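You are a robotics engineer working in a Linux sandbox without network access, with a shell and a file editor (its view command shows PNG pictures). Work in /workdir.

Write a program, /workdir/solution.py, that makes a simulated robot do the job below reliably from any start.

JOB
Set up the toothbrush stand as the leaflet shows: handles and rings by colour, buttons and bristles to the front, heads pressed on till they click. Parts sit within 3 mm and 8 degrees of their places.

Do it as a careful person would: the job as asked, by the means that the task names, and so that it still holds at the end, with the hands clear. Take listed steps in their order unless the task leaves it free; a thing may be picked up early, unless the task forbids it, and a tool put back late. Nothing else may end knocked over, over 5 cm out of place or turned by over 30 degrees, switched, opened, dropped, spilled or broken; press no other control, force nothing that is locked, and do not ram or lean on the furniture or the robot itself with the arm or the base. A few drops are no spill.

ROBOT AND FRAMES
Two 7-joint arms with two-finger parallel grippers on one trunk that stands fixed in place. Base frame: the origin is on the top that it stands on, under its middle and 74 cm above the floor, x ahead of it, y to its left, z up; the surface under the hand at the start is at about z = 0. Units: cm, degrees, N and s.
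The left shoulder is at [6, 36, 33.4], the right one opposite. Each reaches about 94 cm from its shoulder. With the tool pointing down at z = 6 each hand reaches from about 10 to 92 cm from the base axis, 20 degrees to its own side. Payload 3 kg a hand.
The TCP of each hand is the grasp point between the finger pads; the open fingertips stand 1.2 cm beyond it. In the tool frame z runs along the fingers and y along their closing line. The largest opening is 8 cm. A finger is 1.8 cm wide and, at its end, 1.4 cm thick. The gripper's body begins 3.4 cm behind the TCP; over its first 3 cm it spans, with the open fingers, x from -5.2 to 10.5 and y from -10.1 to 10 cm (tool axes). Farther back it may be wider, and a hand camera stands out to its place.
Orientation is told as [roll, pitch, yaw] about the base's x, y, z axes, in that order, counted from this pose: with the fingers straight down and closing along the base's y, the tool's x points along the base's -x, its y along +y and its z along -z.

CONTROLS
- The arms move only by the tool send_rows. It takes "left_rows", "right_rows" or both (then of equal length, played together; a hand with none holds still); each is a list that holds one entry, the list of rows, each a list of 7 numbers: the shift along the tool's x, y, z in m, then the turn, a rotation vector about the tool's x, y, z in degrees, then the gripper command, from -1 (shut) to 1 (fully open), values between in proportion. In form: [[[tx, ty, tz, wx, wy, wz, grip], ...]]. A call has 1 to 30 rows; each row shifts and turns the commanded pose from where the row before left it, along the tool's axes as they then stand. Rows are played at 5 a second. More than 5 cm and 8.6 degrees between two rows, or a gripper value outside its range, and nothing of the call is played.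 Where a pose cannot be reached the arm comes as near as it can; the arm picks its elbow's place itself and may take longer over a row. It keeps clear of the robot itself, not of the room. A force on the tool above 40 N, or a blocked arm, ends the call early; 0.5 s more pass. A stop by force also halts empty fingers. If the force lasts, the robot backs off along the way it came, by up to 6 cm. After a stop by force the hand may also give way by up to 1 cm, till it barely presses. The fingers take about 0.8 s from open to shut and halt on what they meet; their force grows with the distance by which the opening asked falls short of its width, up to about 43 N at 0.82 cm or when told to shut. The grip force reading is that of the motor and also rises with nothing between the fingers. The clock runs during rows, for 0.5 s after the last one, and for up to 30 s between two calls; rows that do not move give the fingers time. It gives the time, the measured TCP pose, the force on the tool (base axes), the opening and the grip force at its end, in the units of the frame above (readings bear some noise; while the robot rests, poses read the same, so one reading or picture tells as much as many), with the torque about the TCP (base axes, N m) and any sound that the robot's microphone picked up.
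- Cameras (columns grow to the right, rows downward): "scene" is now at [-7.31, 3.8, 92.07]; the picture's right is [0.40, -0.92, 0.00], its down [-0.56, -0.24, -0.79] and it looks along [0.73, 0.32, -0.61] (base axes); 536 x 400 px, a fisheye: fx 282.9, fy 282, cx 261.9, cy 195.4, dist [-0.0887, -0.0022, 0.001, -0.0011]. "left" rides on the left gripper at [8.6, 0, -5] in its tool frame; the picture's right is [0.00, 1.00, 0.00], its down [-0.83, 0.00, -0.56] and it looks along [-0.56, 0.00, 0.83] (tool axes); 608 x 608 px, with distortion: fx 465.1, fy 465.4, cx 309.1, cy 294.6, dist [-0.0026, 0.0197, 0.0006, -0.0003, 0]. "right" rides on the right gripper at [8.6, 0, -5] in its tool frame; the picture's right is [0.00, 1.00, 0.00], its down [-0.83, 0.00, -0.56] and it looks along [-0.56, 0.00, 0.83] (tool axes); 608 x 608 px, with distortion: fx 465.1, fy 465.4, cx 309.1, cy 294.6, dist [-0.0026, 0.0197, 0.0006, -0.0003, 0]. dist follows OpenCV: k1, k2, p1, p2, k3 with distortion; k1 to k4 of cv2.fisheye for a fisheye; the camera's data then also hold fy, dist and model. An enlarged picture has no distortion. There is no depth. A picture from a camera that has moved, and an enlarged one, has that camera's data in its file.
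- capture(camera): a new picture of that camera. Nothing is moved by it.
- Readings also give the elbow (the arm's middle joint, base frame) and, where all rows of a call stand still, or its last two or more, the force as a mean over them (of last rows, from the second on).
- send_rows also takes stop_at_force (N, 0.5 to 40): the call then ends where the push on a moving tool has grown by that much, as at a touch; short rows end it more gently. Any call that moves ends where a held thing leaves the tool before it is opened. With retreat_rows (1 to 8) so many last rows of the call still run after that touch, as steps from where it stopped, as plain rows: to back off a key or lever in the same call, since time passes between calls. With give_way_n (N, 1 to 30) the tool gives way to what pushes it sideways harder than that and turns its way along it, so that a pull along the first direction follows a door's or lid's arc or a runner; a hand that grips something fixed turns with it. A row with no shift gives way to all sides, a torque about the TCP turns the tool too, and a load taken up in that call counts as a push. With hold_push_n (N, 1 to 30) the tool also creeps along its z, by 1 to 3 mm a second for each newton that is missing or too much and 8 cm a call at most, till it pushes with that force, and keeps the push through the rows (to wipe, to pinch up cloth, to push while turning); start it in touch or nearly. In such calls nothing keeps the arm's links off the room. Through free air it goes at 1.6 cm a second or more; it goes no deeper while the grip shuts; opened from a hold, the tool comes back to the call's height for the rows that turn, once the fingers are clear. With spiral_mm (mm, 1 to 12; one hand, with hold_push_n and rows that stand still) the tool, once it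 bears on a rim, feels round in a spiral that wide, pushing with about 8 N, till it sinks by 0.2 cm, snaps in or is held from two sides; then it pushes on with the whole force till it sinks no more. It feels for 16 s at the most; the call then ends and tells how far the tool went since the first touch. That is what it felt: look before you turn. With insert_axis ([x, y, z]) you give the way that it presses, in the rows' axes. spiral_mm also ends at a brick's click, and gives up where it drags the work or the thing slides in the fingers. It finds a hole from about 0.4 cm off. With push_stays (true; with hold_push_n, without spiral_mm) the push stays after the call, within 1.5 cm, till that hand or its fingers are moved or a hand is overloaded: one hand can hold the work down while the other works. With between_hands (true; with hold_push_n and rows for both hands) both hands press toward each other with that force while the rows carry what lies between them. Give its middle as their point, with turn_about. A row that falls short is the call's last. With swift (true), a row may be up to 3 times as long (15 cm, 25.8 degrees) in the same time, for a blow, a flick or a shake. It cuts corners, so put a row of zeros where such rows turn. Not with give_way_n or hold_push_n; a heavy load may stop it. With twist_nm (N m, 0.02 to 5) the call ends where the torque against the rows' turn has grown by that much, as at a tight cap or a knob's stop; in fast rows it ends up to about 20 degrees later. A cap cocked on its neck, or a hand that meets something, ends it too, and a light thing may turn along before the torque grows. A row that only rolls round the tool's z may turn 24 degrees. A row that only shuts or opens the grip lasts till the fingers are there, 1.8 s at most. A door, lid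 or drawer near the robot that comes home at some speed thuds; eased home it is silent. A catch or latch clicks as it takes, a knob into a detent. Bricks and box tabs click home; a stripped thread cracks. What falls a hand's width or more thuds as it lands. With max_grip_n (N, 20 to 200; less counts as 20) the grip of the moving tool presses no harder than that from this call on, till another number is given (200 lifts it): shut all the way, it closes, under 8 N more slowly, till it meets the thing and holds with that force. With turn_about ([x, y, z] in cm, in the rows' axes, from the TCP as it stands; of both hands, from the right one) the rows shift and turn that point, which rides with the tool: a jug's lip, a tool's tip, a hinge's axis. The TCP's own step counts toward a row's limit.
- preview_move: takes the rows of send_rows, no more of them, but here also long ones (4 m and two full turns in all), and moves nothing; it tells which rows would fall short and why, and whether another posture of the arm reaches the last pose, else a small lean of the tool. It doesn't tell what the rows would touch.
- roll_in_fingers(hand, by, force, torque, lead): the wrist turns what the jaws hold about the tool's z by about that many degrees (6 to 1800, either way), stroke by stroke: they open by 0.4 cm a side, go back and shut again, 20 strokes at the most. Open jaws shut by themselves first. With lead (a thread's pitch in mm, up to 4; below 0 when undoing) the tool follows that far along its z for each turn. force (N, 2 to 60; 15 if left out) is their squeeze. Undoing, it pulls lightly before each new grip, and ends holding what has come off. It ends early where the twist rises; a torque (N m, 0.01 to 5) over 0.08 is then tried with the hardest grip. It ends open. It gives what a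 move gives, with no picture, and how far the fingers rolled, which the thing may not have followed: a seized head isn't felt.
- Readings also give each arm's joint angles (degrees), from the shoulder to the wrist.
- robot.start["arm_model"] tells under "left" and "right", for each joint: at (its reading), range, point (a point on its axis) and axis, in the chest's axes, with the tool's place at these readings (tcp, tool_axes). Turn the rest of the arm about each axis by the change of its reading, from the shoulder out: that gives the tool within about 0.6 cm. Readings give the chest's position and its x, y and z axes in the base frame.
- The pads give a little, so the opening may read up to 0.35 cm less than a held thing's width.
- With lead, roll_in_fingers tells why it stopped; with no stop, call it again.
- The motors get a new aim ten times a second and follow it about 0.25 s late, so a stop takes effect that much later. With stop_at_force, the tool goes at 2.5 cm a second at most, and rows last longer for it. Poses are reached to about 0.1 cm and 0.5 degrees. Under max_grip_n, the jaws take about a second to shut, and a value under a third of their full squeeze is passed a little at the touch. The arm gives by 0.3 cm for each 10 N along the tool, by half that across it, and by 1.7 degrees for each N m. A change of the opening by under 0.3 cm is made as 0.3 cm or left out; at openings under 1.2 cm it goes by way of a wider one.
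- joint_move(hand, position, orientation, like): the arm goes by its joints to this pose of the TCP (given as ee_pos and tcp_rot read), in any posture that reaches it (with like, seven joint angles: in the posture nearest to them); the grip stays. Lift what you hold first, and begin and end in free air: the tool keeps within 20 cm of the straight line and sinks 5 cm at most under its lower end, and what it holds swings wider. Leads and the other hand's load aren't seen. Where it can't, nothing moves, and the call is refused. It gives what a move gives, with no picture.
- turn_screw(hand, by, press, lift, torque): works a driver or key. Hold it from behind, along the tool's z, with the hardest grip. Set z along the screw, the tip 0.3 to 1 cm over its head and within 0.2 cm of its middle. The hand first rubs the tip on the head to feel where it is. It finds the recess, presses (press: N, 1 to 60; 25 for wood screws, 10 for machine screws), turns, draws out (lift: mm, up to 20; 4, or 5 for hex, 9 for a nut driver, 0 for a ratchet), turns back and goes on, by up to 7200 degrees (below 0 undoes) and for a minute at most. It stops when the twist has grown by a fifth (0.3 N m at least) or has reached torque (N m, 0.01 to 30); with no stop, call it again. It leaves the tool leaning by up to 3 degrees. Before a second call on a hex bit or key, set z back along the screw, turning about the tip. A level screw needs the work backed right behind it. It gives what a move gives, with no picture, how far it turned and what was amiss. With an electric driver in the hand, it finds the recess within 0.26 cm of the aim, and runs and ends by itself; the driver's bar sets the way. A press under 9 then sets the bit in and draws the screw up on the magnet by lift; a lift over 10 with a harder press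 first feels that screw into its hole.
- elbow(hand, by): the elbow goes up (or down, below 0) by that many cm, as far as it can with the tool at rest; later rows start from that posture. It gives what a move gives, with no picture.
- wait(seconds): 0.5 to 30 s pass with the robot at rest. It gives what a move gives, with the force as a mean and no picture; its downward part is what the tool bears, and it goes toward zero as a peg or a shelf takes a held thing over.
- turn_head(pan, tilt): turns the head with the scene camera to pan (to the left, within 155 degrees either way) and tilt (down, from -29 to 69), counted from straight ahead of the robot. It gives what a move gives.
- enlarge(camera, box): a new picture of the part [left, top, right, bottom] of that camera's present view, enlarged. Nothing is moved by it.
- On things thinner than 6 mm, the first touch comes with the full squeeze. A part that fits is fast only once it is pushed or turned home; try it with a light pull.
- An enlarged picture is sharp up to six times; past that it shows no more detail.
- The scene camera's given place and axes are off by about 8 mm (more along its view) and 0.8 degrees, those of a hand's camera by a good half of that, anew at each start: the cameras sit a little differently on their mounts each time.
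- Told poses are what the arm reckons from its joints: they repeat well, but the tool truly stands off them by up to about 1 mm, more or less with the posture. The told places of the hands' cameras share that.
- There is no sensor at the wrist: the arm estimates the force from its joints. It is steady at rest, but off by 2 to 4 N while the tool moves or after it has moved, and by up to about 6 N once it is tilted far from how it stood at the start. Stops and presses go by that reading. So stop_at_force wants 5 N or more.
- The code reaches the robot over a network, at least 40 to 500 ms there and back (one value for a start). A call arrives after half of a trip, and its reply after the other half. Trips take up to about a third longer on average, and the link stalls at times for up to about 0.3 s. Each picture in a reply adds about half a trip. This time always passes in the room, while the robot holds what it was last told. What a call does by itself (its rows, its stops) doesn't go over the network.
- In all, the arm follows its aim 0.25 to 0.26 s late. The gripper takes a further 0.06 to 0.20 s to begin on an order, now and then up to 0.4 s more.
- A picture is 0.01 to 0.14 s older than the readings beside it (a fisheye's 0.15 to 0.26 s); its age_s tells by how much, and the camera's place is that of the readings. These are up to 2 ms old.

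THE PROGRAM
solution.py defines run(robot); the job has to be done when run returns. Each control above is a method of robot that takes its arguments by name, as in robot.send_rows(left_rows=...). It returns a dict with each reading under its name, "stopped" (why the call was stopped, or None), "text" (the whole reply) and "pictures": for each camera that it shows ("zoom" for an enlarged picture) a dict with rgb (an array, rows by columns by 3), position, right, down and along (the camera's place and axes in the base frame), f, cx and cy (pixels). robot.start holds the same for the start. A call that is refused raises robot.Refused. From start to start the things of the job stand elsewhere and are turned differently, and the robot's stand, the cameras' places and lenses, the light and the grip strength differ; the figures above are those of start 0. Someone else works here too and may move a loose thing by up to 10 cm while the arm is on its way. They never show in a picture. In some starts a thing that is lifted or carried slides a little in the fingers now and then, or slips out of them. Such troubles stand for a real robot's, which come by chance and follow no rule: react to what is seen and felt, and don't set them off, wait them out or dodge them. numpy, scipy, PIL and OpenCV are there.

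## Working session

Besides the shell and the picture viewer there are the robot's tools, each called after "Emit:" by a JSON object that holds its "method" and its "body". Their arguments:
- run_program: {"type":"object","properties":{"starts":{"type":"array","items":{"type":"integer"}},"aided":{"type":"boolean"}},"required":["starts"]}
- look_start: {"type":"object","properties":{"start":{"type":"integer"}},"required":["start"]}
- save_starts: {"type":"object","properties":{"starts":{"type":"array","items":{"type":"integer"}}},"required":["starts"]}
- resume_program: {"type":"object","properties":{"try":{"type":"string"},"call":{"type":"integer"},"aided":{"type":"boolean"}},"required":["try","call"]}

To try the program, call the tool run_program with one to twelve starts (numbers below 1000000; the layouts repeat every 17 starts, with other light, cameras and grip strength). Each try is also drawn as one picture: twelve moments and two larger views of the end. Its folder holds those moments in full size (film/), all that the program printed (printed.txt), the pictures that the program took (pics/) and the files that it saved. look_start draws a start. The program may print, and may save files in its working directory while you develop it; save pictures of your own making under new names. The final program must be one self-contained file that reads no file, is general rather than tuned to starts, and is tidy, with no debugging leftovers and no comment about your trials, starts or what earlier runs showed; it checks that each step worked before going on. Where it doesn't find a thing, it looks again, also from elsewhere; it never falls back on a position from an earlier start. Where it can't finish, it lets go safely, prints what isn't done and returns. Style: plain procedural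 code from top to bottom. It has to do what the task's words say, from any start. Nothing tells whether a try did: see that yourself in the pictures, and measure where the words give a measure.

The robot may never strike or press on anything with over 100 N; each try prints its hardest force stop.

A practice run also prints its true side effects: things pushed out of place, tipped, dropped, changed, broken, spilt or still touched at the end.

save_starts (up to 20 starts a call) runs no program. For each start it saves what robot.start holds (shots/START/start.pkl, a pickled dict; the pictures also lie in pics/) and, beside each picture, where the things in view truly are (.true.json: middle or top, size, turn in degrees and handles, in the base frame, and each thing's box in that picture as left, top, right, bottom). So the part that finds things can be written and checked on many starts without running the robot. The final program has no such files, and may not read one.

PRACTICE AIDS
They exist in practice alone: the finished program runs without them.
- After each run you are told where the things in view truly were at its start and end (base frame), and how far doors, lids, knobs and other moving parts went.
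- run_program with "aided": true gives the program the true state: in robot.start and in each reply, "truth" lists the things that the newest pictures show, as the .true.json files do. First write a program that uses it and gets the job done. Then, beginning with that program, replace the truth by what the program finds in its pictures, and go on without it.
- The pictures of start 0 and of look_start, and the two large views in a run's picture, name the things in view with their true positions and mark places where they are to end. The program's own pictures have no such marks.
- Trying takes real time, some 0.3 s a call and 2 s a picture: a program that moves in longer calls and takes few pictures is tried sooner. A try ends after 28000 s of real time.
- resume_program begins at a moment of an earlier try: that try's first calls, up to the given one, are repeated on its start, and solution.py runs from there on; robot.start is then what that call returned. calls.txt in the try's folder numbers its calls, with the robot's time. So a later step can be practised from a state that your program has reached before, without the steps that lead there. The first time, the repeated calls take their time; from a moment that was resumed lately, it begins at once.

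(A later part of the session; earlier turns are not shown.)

```bash
cd /workdir && wc -l src/*.py && cat src/g_job.py
```

```text
   84 src/a_maths.py
  219 src/b_shapes.py
  268 src/c_vision.py
  161 src/d_find.py
  343 src/e_arms.py
  320 src/f_survey.py
  486 src/g_job.py
 1881 total
# ------------------------------------------------------------------ choosing a grip

def grip_width(part, side):
    return 1.6 if part['kind'] == 'floss' and abs(wrap(side, 180)) > 45 else KINDS[part['kind']]['width']


def raised(tool, pose, by):
    """The tool's pose, drawn back along the axis of a standing part or up from a fallen one."""
    return moved(tool, by * (UP if is_fallen(pose) else pose[:3, 2]))


def over(part, grip, pose):
    """The tool's pose with the fingertips just above the part, where its camera sees all of it."""
    tool = pose @ grip
    return raised(tool, pose, columns_of(part['model'], pose)[:, 2].max() - tool[2, 3] + 2.9)


def crowding(job, tool, pose, opening, columns):
    """The cost of how near the hand comes to things as it comes in to a part with this pose."""
    points = hand_points(opening)
    if ground_clearance(job, carry(tool, points)) < -0.3:
        return np.inf
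    room = min(clearance(job, carry(raised(tool, pose, rise), points), columns) for rise in (0, 2, 4))
    return np.inf if room < 0.25 else 3 * max(1.2 - room, 0)


def can_reach(job, hand, tool, known):
    """Whether the hand can take this pose and rise from it. The answers are kept in known."""
    key = hand, tool.round(3).tobytes()
    if key not in known:
        stations = [moved(tool, 11.5 * UP), tool]
        known[key] = is_easy(job, hand, stations) and in_reach(job, hand, stations)
    return known[key]


def ranked(job, part, options):
    """Plans for either hand from (cost, plan, the tool's poses), best first; grips that have failed come later."""
    plans = []
    for cost, plan, tools in options:
        for hand, sign in HANDS.items():
            failures = sum(is_near(plan['grip'], old['grip'], 0.3, 20) for old in part['failed'] if old['hand'] == hand)
            crossing = -sign * part['pose'][1, 3] / 25 + 0.5 * (hand != job['hand'])
            strain = sum(max(abs(wrist_angle(hand, tool) - WRIST_MIDDLE) - 90, 0) for tool in tools) / 50
            plans.append((cost + crossing + strain + 2 * failures, dict(plan, hand=hand)))
    return [plan for cost, plan in sorted(plans, key=lambda each: each[0])]


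def turn_cost(kind, turn):
    """The cost of setting a part down turned from its front."""
    if turn % 360 == 0 or kind in ('cup', 'timer', 'ring', 'cover'):
        return 0
    return 4 if kind in ('pump', 'pot') or (kind == 'floss' and turn % 180 == 0) else np.inf


def standing_grips(job, part, seat):
    """Ways to take a standing part to its seat: the grip in the part's frame, its width and the turn on the seat."""
    kind, options = part['kind'], []
    around_part, around_seat = obstacles(job, part), obstacles(job, part, *placed_under(job, part))
    sides = range(-180, 180, 90 if kind == 'floss' else 15)
    askew = 1 / 30 if kind in ('handle', 'head') else 1 / 90
    for rank, height in enumerate(KINDS[kind]['grips']):
        for tilt in (0,) if kind == 'ring' else (0, 15, 25, 35):
            grips = {side: attitude(side, tilt, UP * height) for side in sides}
            take, leave = ({side: abs(side) * askew + crowding(job, pose @ grips[side], pose,
                                                               grip_width(part, side) + spare, columns)
                            for side in sides}
                           for pose, spare, columns in ((part['pose'], 2, around_part), (seat, 1.2, around_seat)))
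            costs = ((a, b, take[a] + leave[b] + turn_cost(kind, b - a)) for a in sides for b in sides)
            options += [(cost + 0.6 * rank + tilt / 10,
                         dict(grip=grips[a], width=grip_width(part, a), turn=frame(turn=UP * (b - a)), spot=None),
                         (part['pose'] @ grips[a], seat @ grips[b]))
                        for a, b, cost in costs if cost < np.inf]
    return ranked(job, part, options)


def spare_grips(job, part, tilts):
    """Ways to take a part that lies or is hemmed in: across its axis, with the fingertips just clear of the floor."""
    pose, discs, kind, options = part['pose'], part['model']['discs'], KINDS[part['kind']], []
    sides = range(0, 360, 90) if part['kind'] == 'floss' else heading(pose[2, :2]) + np.arange(0, 360, 15)
    columns = obstacles(job, part)
    for side, tilt, height in grid(sides, tilts, kind['grips'] + kind['spare']):
        tool, width = pose @ attitude(side, tilt, UP * height), grip_width(part, side)
        lean, roll = lean_of(tool @ FLIP), abs(tool[2, 1])
        if lean > 62 or roll > 0.3:
            continue
        rise = max(0.1 - ground_clearance(job, carry(tool, hand_points(width + 2))), 0)
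        tool = moved(tool, UP * rise)
        depth = carry(inverse(tool) @ pose, discs[:, :3])[:, 2] - discs[:, 3] * abs(np.sin(np.radians(tilt)))
        if rise < 1.1 and -3.1 < depth.min() < 0.6:
            cost = (crowding(job, tool, pose, width + 2, columns) + 2 * rise + 5 * roll + (tilt < 0)
                    + max(lean, abs(tilt)) / 15 + max(kind['grips'][0] - 0.5 - height, 0) / 3)
            if cost < np.inf:
                options.append((cost, dict(grip=inverse(pose) @ tool, width=width), [tool]))
    return ranked(job, part, options)


def easy_grips(job, part, tilts=span(150, 7.5)):
    return (plan for plan in spare_grips(job, part, tilts) if is_easy(job, plan['hand'], [part['pose'] @ plan['grip']]))


def without(job, parts):
    """The job as it would stand with these parts out of the way."""
    return dict(job, parts=[each for each in job['parts'] if not any(each is gone for gone in parts)])


def free_spots(job, part, near, beyond):
    """Places on the tray with room round them, near a point but beyond that distance from it; the best ones first."""
    spots, columns, radius = tiles(job), obstacles(job, part), part['model']['radius']
    off_plate = (abs(carry(inverse(job['stand']), spots)[:, :2]) - PLATE_HALF).max(1)
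    room = np.minimum((length(spots[:, None, :2] - columns[:, :2]) - columns[:, 3]).min(1), off_plate + 1)
    costs = np.maximum(8 - room, 0) + length(spots - near) / 15
    usable = (room > radius + 2) & (off_tray(job, spots) < -radius - 1) & (length(spots - near) > beyond)
    return spots[usable][np.argsort(costs[usable])][:28]


def lies_handy(job, part, pose):
    """Whether the part, if it lay so, would be on the tray and could be taken by its top and stood up."""
    top = KINDS[part['kind']]['grips'][0] - 0.6
    return (off_tray(job, carry(pose, part['model']['discs'][:, :3])).max() < -1.5
            and any(plan['grip'][2, 3] > top for plan in easy_grips(without(job, [part]), dict(part, pose=pose), [45])))


def find_spot(job, part, plan, spots, lying, known):
    """A pose on one of the spots, standing or lying, in which the hand can leave the part with this grip; or None."""
    hand, grip, columns = plan['hand'], plan['grip'], obstacles(job, part)
    rest = resting(part['model'], lying * 90, heading(-grip[:2, 2]))
    if (lean_of(rest @ grip @ FLIP) > 80
            or carry(rest @ grip, hand_points(plan['width']))[:, 2].min() < (-0.05 if lying else 0.05)):
        return None
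    for spot in spots:
        for wrist in (-120, -90, -150, -60, -30, 0, 30, -180, 60, 90):
            pose = frame(spot, UP * (side_at(hand, spot, wrist) - split_turn(hand, moved(rest @ grip, spot))[0])) @ rest
            if (crowding(job, pose @ grip, pose, plan['width'] + 1.2, columns) < 1
                    and not overlaps(part['model'], pose, solids(job, part), 1.5)
                    and (not lying or lies_handy(job, part, pose))
                    and can_reach(job, hand, pose @ grip, known)):
                return pose
    return None


def plan_for_seat(job, part):
    """The best hand and grip for taking a standing part to its seat; None if there is none."""
    if is_fallen(part['pose']):
        return None
    seat, known = seat_of(job, part, job['stand']), {}
    return next((plan for plan in standing_grips(job, part, seat)
                 if all(can_reach(job, plan['hand'], end @ plan['grip'], known)
                        for end in (part['pose'], seat @ plan['turn']))), None)


def plan_aside(job, part, near, beyond=0):
    """A plan for standing the part on a free spot, or else for laying it there to get a better grip; or None."""
    plans, spots, known = list(islice(easy_grips(job, part), 40)), free_spots(job, part, near, beyond), {}
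    for lying in (False, True):
        for plan in plans:
            spot = find_spot(job, part, plan, spots, lying, known)
            if spot is not None and can_reach(job, plan['hand'], part['pose'] @ plan['grip'], known):
                return dict(plan, spot=spot)
    return None


def plan_room(job, part):
    """A loose neighbour that keeps the hand from the part, and a plan for moving it away; or None twice."""
    middle = carry(part['pose'], UP * part['model']['height'] / 2)
    loose = [each for each in job['parts'] if each is not part and each['pose'] is not None and is_loose(job, each)]
    loose.sort(key=lambda each: length(each['pose'][:3, 3] - middle) - each['model']['height'] / 3 + 8 * each['placed'])
    for count in range(1, 8):
        if any(easy_grips(without(job, loose[:count]), part)):
            for blocker in loose[:count][::-1]:
                plan = plan_aside(job, blocker, middle, max(17, length(blocker['pose'][:3, 3] - middle) + 6))
                if plan is not None:
                    return blocker, plan
            break
    return None, None


# ------------------------------------------------------------------ moving one part

# Shifts along the tool's x and y with which a part is tried in its place, one after the other.
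FEELING = ((0, 0), (0, 0), (0.2, 0), (-0.2, 0), (0, 0.2), (0, -0.2), (0.4, 0), (-0.4, 0))

# How far above its place a head is let go, to be looked at before it is pressed on.
LOOSE_HEAD = 0.8


def has_clicked(job):
    return 'snap' in job['heard'] or 'click' in job['heard']


def holds(job, plan):
    return opening_of(job, plan['hand']) > 0.45 * plan['width']


def back_off(job, hand):
    move(job, hand, moved(job['aim'][hand], 6 * UP), 1.5)


def approach(job, hand, target, by_feel):
    """Goes to the target; by feel, from high above it, where unknown things may stand near."""
    if not by_feel:
        return travel(job, hand, target)
    return (travel(job, hand, moved(target, UP * max(28 - target[2, 3], 0)))
            or move(job, hand, target, 0.5, stop_at_force=8))


def pick(job, part, plan):
    """Looks at the part from just above, grips it and lifts it. Tells whether it is in the hand."""
    hand, planned = plan['hand'], part['pose']
    set_fingers(job, hand, plan['width'] + 2)
    for _ in range(3):
        before = part['pose']
        if approach(job, hand, over(part, plan['grip'], before), off_tray(job, before[:3, 3]) > -2):
            part['failed'].append(plan)
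            back_off(job, hand)
            return False
        views = [look(job, hand)]
        pose, rating = measure(job, part, views, before, hand)
        if not is_convincing(part, rating):
            part['mistaken'].append(before)
            lose(part, before)
            return False
        pose = part['pose'] = pose if is_fallen(pose) else facing(job, part, views, pose)
        if not is_near(pose, planned, 1.5, 12):
            return False
        if is_near(pose, before, 0.5, 12):
            break
    move_exactly(job, hand, over(part, plan['grip'], pose))
    blocked = move(job, hand, pose @ plan['grip'], 0.5, stop_at_force=8)
    blocked = blocked and not is_near(tool_pose(job, hand), pose @ plan['grip'], 0.4, 3)
    if not blocked and presence(job, part, [look(job, hand)]) > 0.25:
        set_fingers(job, hand, 0)
        if abs(opening_of(job, hand) + 0.08 - plan['width']) < 0.38 + 0.06 * plan['width']:
            part['held'] = inverse(plan['grip'])
            if not move(job, hand, raised(job['aim'][hand], pose, 3.2), 0.8) and holds(job, plan):
                part.update(pose=None, placed=False)
                return True
        elif not holds(job, plan):
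            part['mistaken'].append(pose)
        set_fingers(job, hand, plan['width'] + 2)
    part['failed'].append(plan)
    move(job, hand, raised(job['aim'][hand], pose, 7), 1.5)
    lose(part, pose)
    return False


def measure_held(job, part, plan, view, doubt):
    """Notes how the part sits in the fingers; they centre it, but it may have slid down or swung between them."""
    tool, model = tool_pose(job, plan['hand']), part['model']
    expected, turn = tool @ part['held'], 1.0 if part['kind'] == 'floss' else 0.01
    expected = moved(expected, -UP * find_slide(view, model, expected))
    spreads = (0.06, 0.08, 0.06, 1.0, 0.4, turn), (0.15, 0.1, 0.15, 1.2, 2.5, turn)
    pose, rating = locate([view], model, expected, *spreads, tool, doubt=doubt)
    if rating < 0.2:
        swings = changes_of(grid([0], [0], np.arange(0, 2, 0.2), [0], span(100, 2), [0]), tool)
        expected = max(swings @ expected, key=lambda swung: rate([view], model, swung, stride=2)[0])
        pose, rating = locate([view], model, expected, *spreads, tool, doubt=doubt)
        rating -= 0.2
    if rating > 0.25 and difference(pose, expected, tool)[2] > -0.3:
        part['held'] = inverse(tool) @ pose


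def measure_seat(job, part, hand, view):
    """The seat's pose as this view shows it."""
    handle, stand, below = carrier_of(job, part), job['stands'][hand], placed_under(job, part)
    held = [(part['model'], tool_pose(job, hand) @ part['held'])]
    if handle is None:
        stand = fit([view], SHAPES['stand'], stand, stand, (0.1, 0.1, 0.06, 0.05, 0.05, 0.1),
                    seat_of(job, part, stand), things(job) + held)
    else:
        stack = [dict(body, pose=frame(UP * KINDS[each['kind']].get('seat', 0)) @ body['pose'])
                 for each in below for body in each['model']['bodies']]
        pose, rating = locate([view], shape(20, 1.35, stack), seat_of(job, handle, stand),
                              (0.1, 0.1, 0.05, 0.3, 0.3, 0.01), (0.15, 0.15, 0.08, 2, 2, 0.01),
                              others=solids(job, *below) + held)
        if rating > 0.35:
            handle['pose'] = pose
    return seat_of(job, part, stand)


def line_up(job, part, plan, height, doubt=0.02):
    """Holds the part at this height over its seat or spot, lined up by eye. Gives the pose to go to, or None."""
    hand, goal = plan['hand'], plan['spot']
    if goal is None:
        goal = seat_of(job, part, job['stands'][hand]) @ plan['turn']
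    for _ in range(5):
        hover, aim = raised(goal @ inverse(part['held']), goal, height), job['aim'][hand]
        there = is_near(moved(aim, UP * (hover[2, 3] - aim[2, 3])), hover, 2, 12)
        stopped = move_exactly(job, hand, hover, 1.5) if there else travel(job, hand, hover, part)
        if not holds(job, plan):
            return None
        if stopped:
            continue
        view = look(job, hand)
        measure_held(job, part, plan, view, doubt)
        if not is_near(inverse(part['held']), plan['grip'], 3.2, 12):
            return None
        if plan['spot'] is None:
            goal = measure_seat(job, part, hand, view) @ plan['turn']
        if is_near(raised(goal @ inverse(part['held']), goal, height), hover, 0.35, 2.5):
            return goal
    return None


def insert(job, part, plan):
    """Lowers the held part into its place, feeling round where it catches. Gives its pose once it is in.

    A head is only set loosely on its shaft.
    """
    hand, kind = plan['hand'], part['kind']
    entry = KINDS[kind]['entry']
    slack = entry - 0.4 if kind == 'head' else np.clip(entry - 1, 0.3, 2.5)
    past_bristles = 0.25 * direction(front_of(job)) * (kind == 'cover')
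    for tries, offset in enumerate(FEELING):
        seat = line_up(job, part, plan, entry + 2.6, 0.005 if tries else 0.02)
        if seat is None:
            return None
        target = seat @ inverse(part['held'])
        target = moved(target, target[:3, :2] @ offset * (1, 1, 0))
        if move_exactly(job, hand, moved(raised(target, seat, entry + 1.0), past_bristles), 1.0):
            continue
        slid = max(target[2, 3] - (seat @ plan['grip'])[2, 3], 0)
        move(job, hand, raised(target, seat, LOOSE_HEAD if kind == 'head' else -0.05 - slid), 0.35, stop_at_force=7)
        gap = tool_pose(job, hand)[2, 3] - target[2, 3]
        if not holds(job, plan):
            return None
        if gap < slack:
            return raised(seat, seat, LOOSE_HEAD) if kind == 'head' else seat
        move(job, hand, raised(job['aim'][hand], seat, entry + 1 - gap), 0.6)
    return None


def press_home(job, hand):
    """Pushes the gripped head down till it clicks."""
    for force in (27, 30):
        if play(job, hand, [job['aim'][hand]] * 14, hold_push_n=force):
            break
        pressed = tool_pose(job, hand)
        job['aim'][hand] = moved(pressed, -ARM_GIVE * force * UP)
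        move(job, hand, pressed, 0.4)
        if has_clicked(job):
            break


def release(job, part, plan, pose):
    """Lets go of the part and rises to where the camera sees all of it."""
    hand = plan['hand']
    set_fingers(job, hand, plan['width'] + 1.2)
    if not is_near(tool_pose(job, hand), job['aim'][hand], 0.2, 1):
        job['aim'][hand] = tool_pose(job, hand)
    move(job, hand, over(part, inverse(pose) @ job['aim'][hand], pose), 1.2)
    part.update(pose=pose, held=None)


def set_down(job, part, plan):
    """Leaves the held part on a free spot of the tray, from where it can be taken anew."""
    hand = plan['hand']
    for lying in (False, False, True):
        if plan['spot'] is None:
            plan['grip'] = inverse(part['held'])
            plan['spot'] = find_spot(job, part, plan, free_spots(job, part, job['aim'][hand][:3, 3], 0), lying, {})
        spot = None if plan['spot'] is None else line_up(job, part, plan, 2.8)
        if spot is not None:
            move(job, hand, moved(spot @ inverse(part['held']), -1.2 * UP), 0.2, stop_at_force=5)
            release(job, part, plan, spot)
        if part['held'] is None or not holds(job, plan):
            return
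        plan['spot'] = None
    move(job, hand, moved(job['aim'][hand], -UP * job['aim'][hand][2, 3]), 0.35, stop_at_force=6)


def press_on(job, part, plan):
    """Grips the loose head on its shaft again and presses it on, if it faces the front. Tells whether it clicked."""
    hand, loose = plan['hand'], part['pose']
    views, part['clicked'] = [look(job, hand)], has_clicked(job)
    pose, rating = measure(job, part, views, loose, hand)
    if not is_convincing(part, rating):
        lose(part, loose)
        return False
    pose = part['pose'] = facing(job, part, views, pose)
    miss = inverse(loose) @ pose
    if not part['clicked'] and (length(miss[:2, 3]) > 0.4 or abs(heading(miss[:3, 0])) > 3.5):
        return False
    move(job, hand, moved(loose, pose[:3, 3] - loose[:3, 3]) @ plan['grip'], 0.5, stop_at_force=8)
    set_fingers(job, hand, 0)
    if holds(job, plan):
        press_home(job, hand)
    part['clicked'] = has_clicked(job)
    release(job, part, plan, raised(loose, loose, -LOOSE_HEAD) if part['clicked'] else pose)
    return part['clicked']


def confirm(job, part, hand):
    """Looks whether the part that was just let go is home; at a handle from the front, to see how it is turned."""
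    seat, views = part['pose'], [look(job, hand)]
    if part['kind'] == 'handle' and obliqueness(views[0], seat) > 38:
        views = look_from(job, hand, carry(seat, 7 * UP), [front_of(job)], 22) or views
    lose(part, seat)
    check_seat(job, part, views, seat, 0.25)


def shift(job, part, plan):
    """Takes a part to its seat or spot as planned, and notes where it ends."""
    hand = job['hand'] = plan['hand']
    if not pick(job, part, plan):
        return
    job['heard'] = ''
    pose = insert(job, part, plan) if plan['spot'] is None else None
    if pose is not None:
        release(job, part, plan, pose)
        if part['kind'] != 'head' or press_on(job, part, plan):
            confirm(job, part, hand)
    elif holds(job, plan):
        set_down(job, part, plan)
    if part['held'] is not None:
        lose(part, tool_pose(job, hand))
        set_fingers(job, hand, plan['width'] + 2)
        back_off(job, hand)


def advance(job, part):
    """One move toward getting a part into its place. Tells whether it is worth another."""
    pose = part['pose']
    if pose is None:
        return search(job, part)
    plan = plan_for_seat(job, part) or plan_aside(job, part, pose[:3, 3])
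    thing, plan = (part, plan) if plan is not None else plan_room(job, part)
    if plan is None:
        part['mistaken'].append(pose)
        lose(part, pose)
    else:
        shift(job, thing, plan)
    return True


# ------------------------------------------------------------------ the job

def new_part(kind, socket):
    name = socket + ' ' + kind if socket in COLOURS else socket
    return dict(name=name, kind=kind, socket=socket, model=SHAPES.get(name, SHAPES.get(kind)),
                pose=None, held=None, near=None, placed=False, clicked=False, failed=[], mistaken=[], tries=0)


def find_everything(job):
    """Finds the stand, measures both hands' cameras on it and finds the parts. Tells whether the stand was found."""
    job['stand'], views = spot_the_stand(job), []
    for hand in ('right', 'left'):
        if job['stand'] is None or not calibrate_hand(job, hand):
            return False
        views += overview(job, hand)
    job['stand'][:3, 3] = np.mean([stand[:3, 3] for stand in job['stands'].values()], axis=0)
    survey(job, views)
    return True


def set_up(job):
    """Works through the leaflet's steps, goes back to any that have come undone, and ends with a look at the whole."""
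    while True:
        if all(part['placed'] for part in job['parts']):
            sides = front_of(job) + np.array([-35, 35, 180])
            recheck(job, look_from(job, job['hand'], moved(job['stand'], 8 * UP)[:3, 3], sides, 32))
        part = next((each for each in job['parts'] if not each['placed']), None)
        if part is None:
            return
        while not part['placed'] and is_due(job, part):
            part['tries'] += 1
            if part['tries'] > 24 or not advance(job, part):
                return


def run(robot):
    job = dict(robot=robot, reading=robot.start, heard='', hand='left', stand=None, stands={}, mount={}, balance={},
               holders=[], strays=[], parts=[new_part(*step) for step in STEPS])
    job['aim'] = {hand: tool_pose(job, hand) for hand in HANDS}
    job['opening'] = dict.fromkeys(HANDS, 8.0)
    for hand in HANDS:
        park(job, hand)
    if find_everything(job):
        set_up(job)
    else:
        print('The stand could not be found and measured.')
    for hand in HANDS:
        park(job, hand)
    undone = [part['name'] for part in job['parts'] if not part['placed']]
    print('Not done: ' + ', '.join(undone) if undone else 'The stand is set up.')
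```

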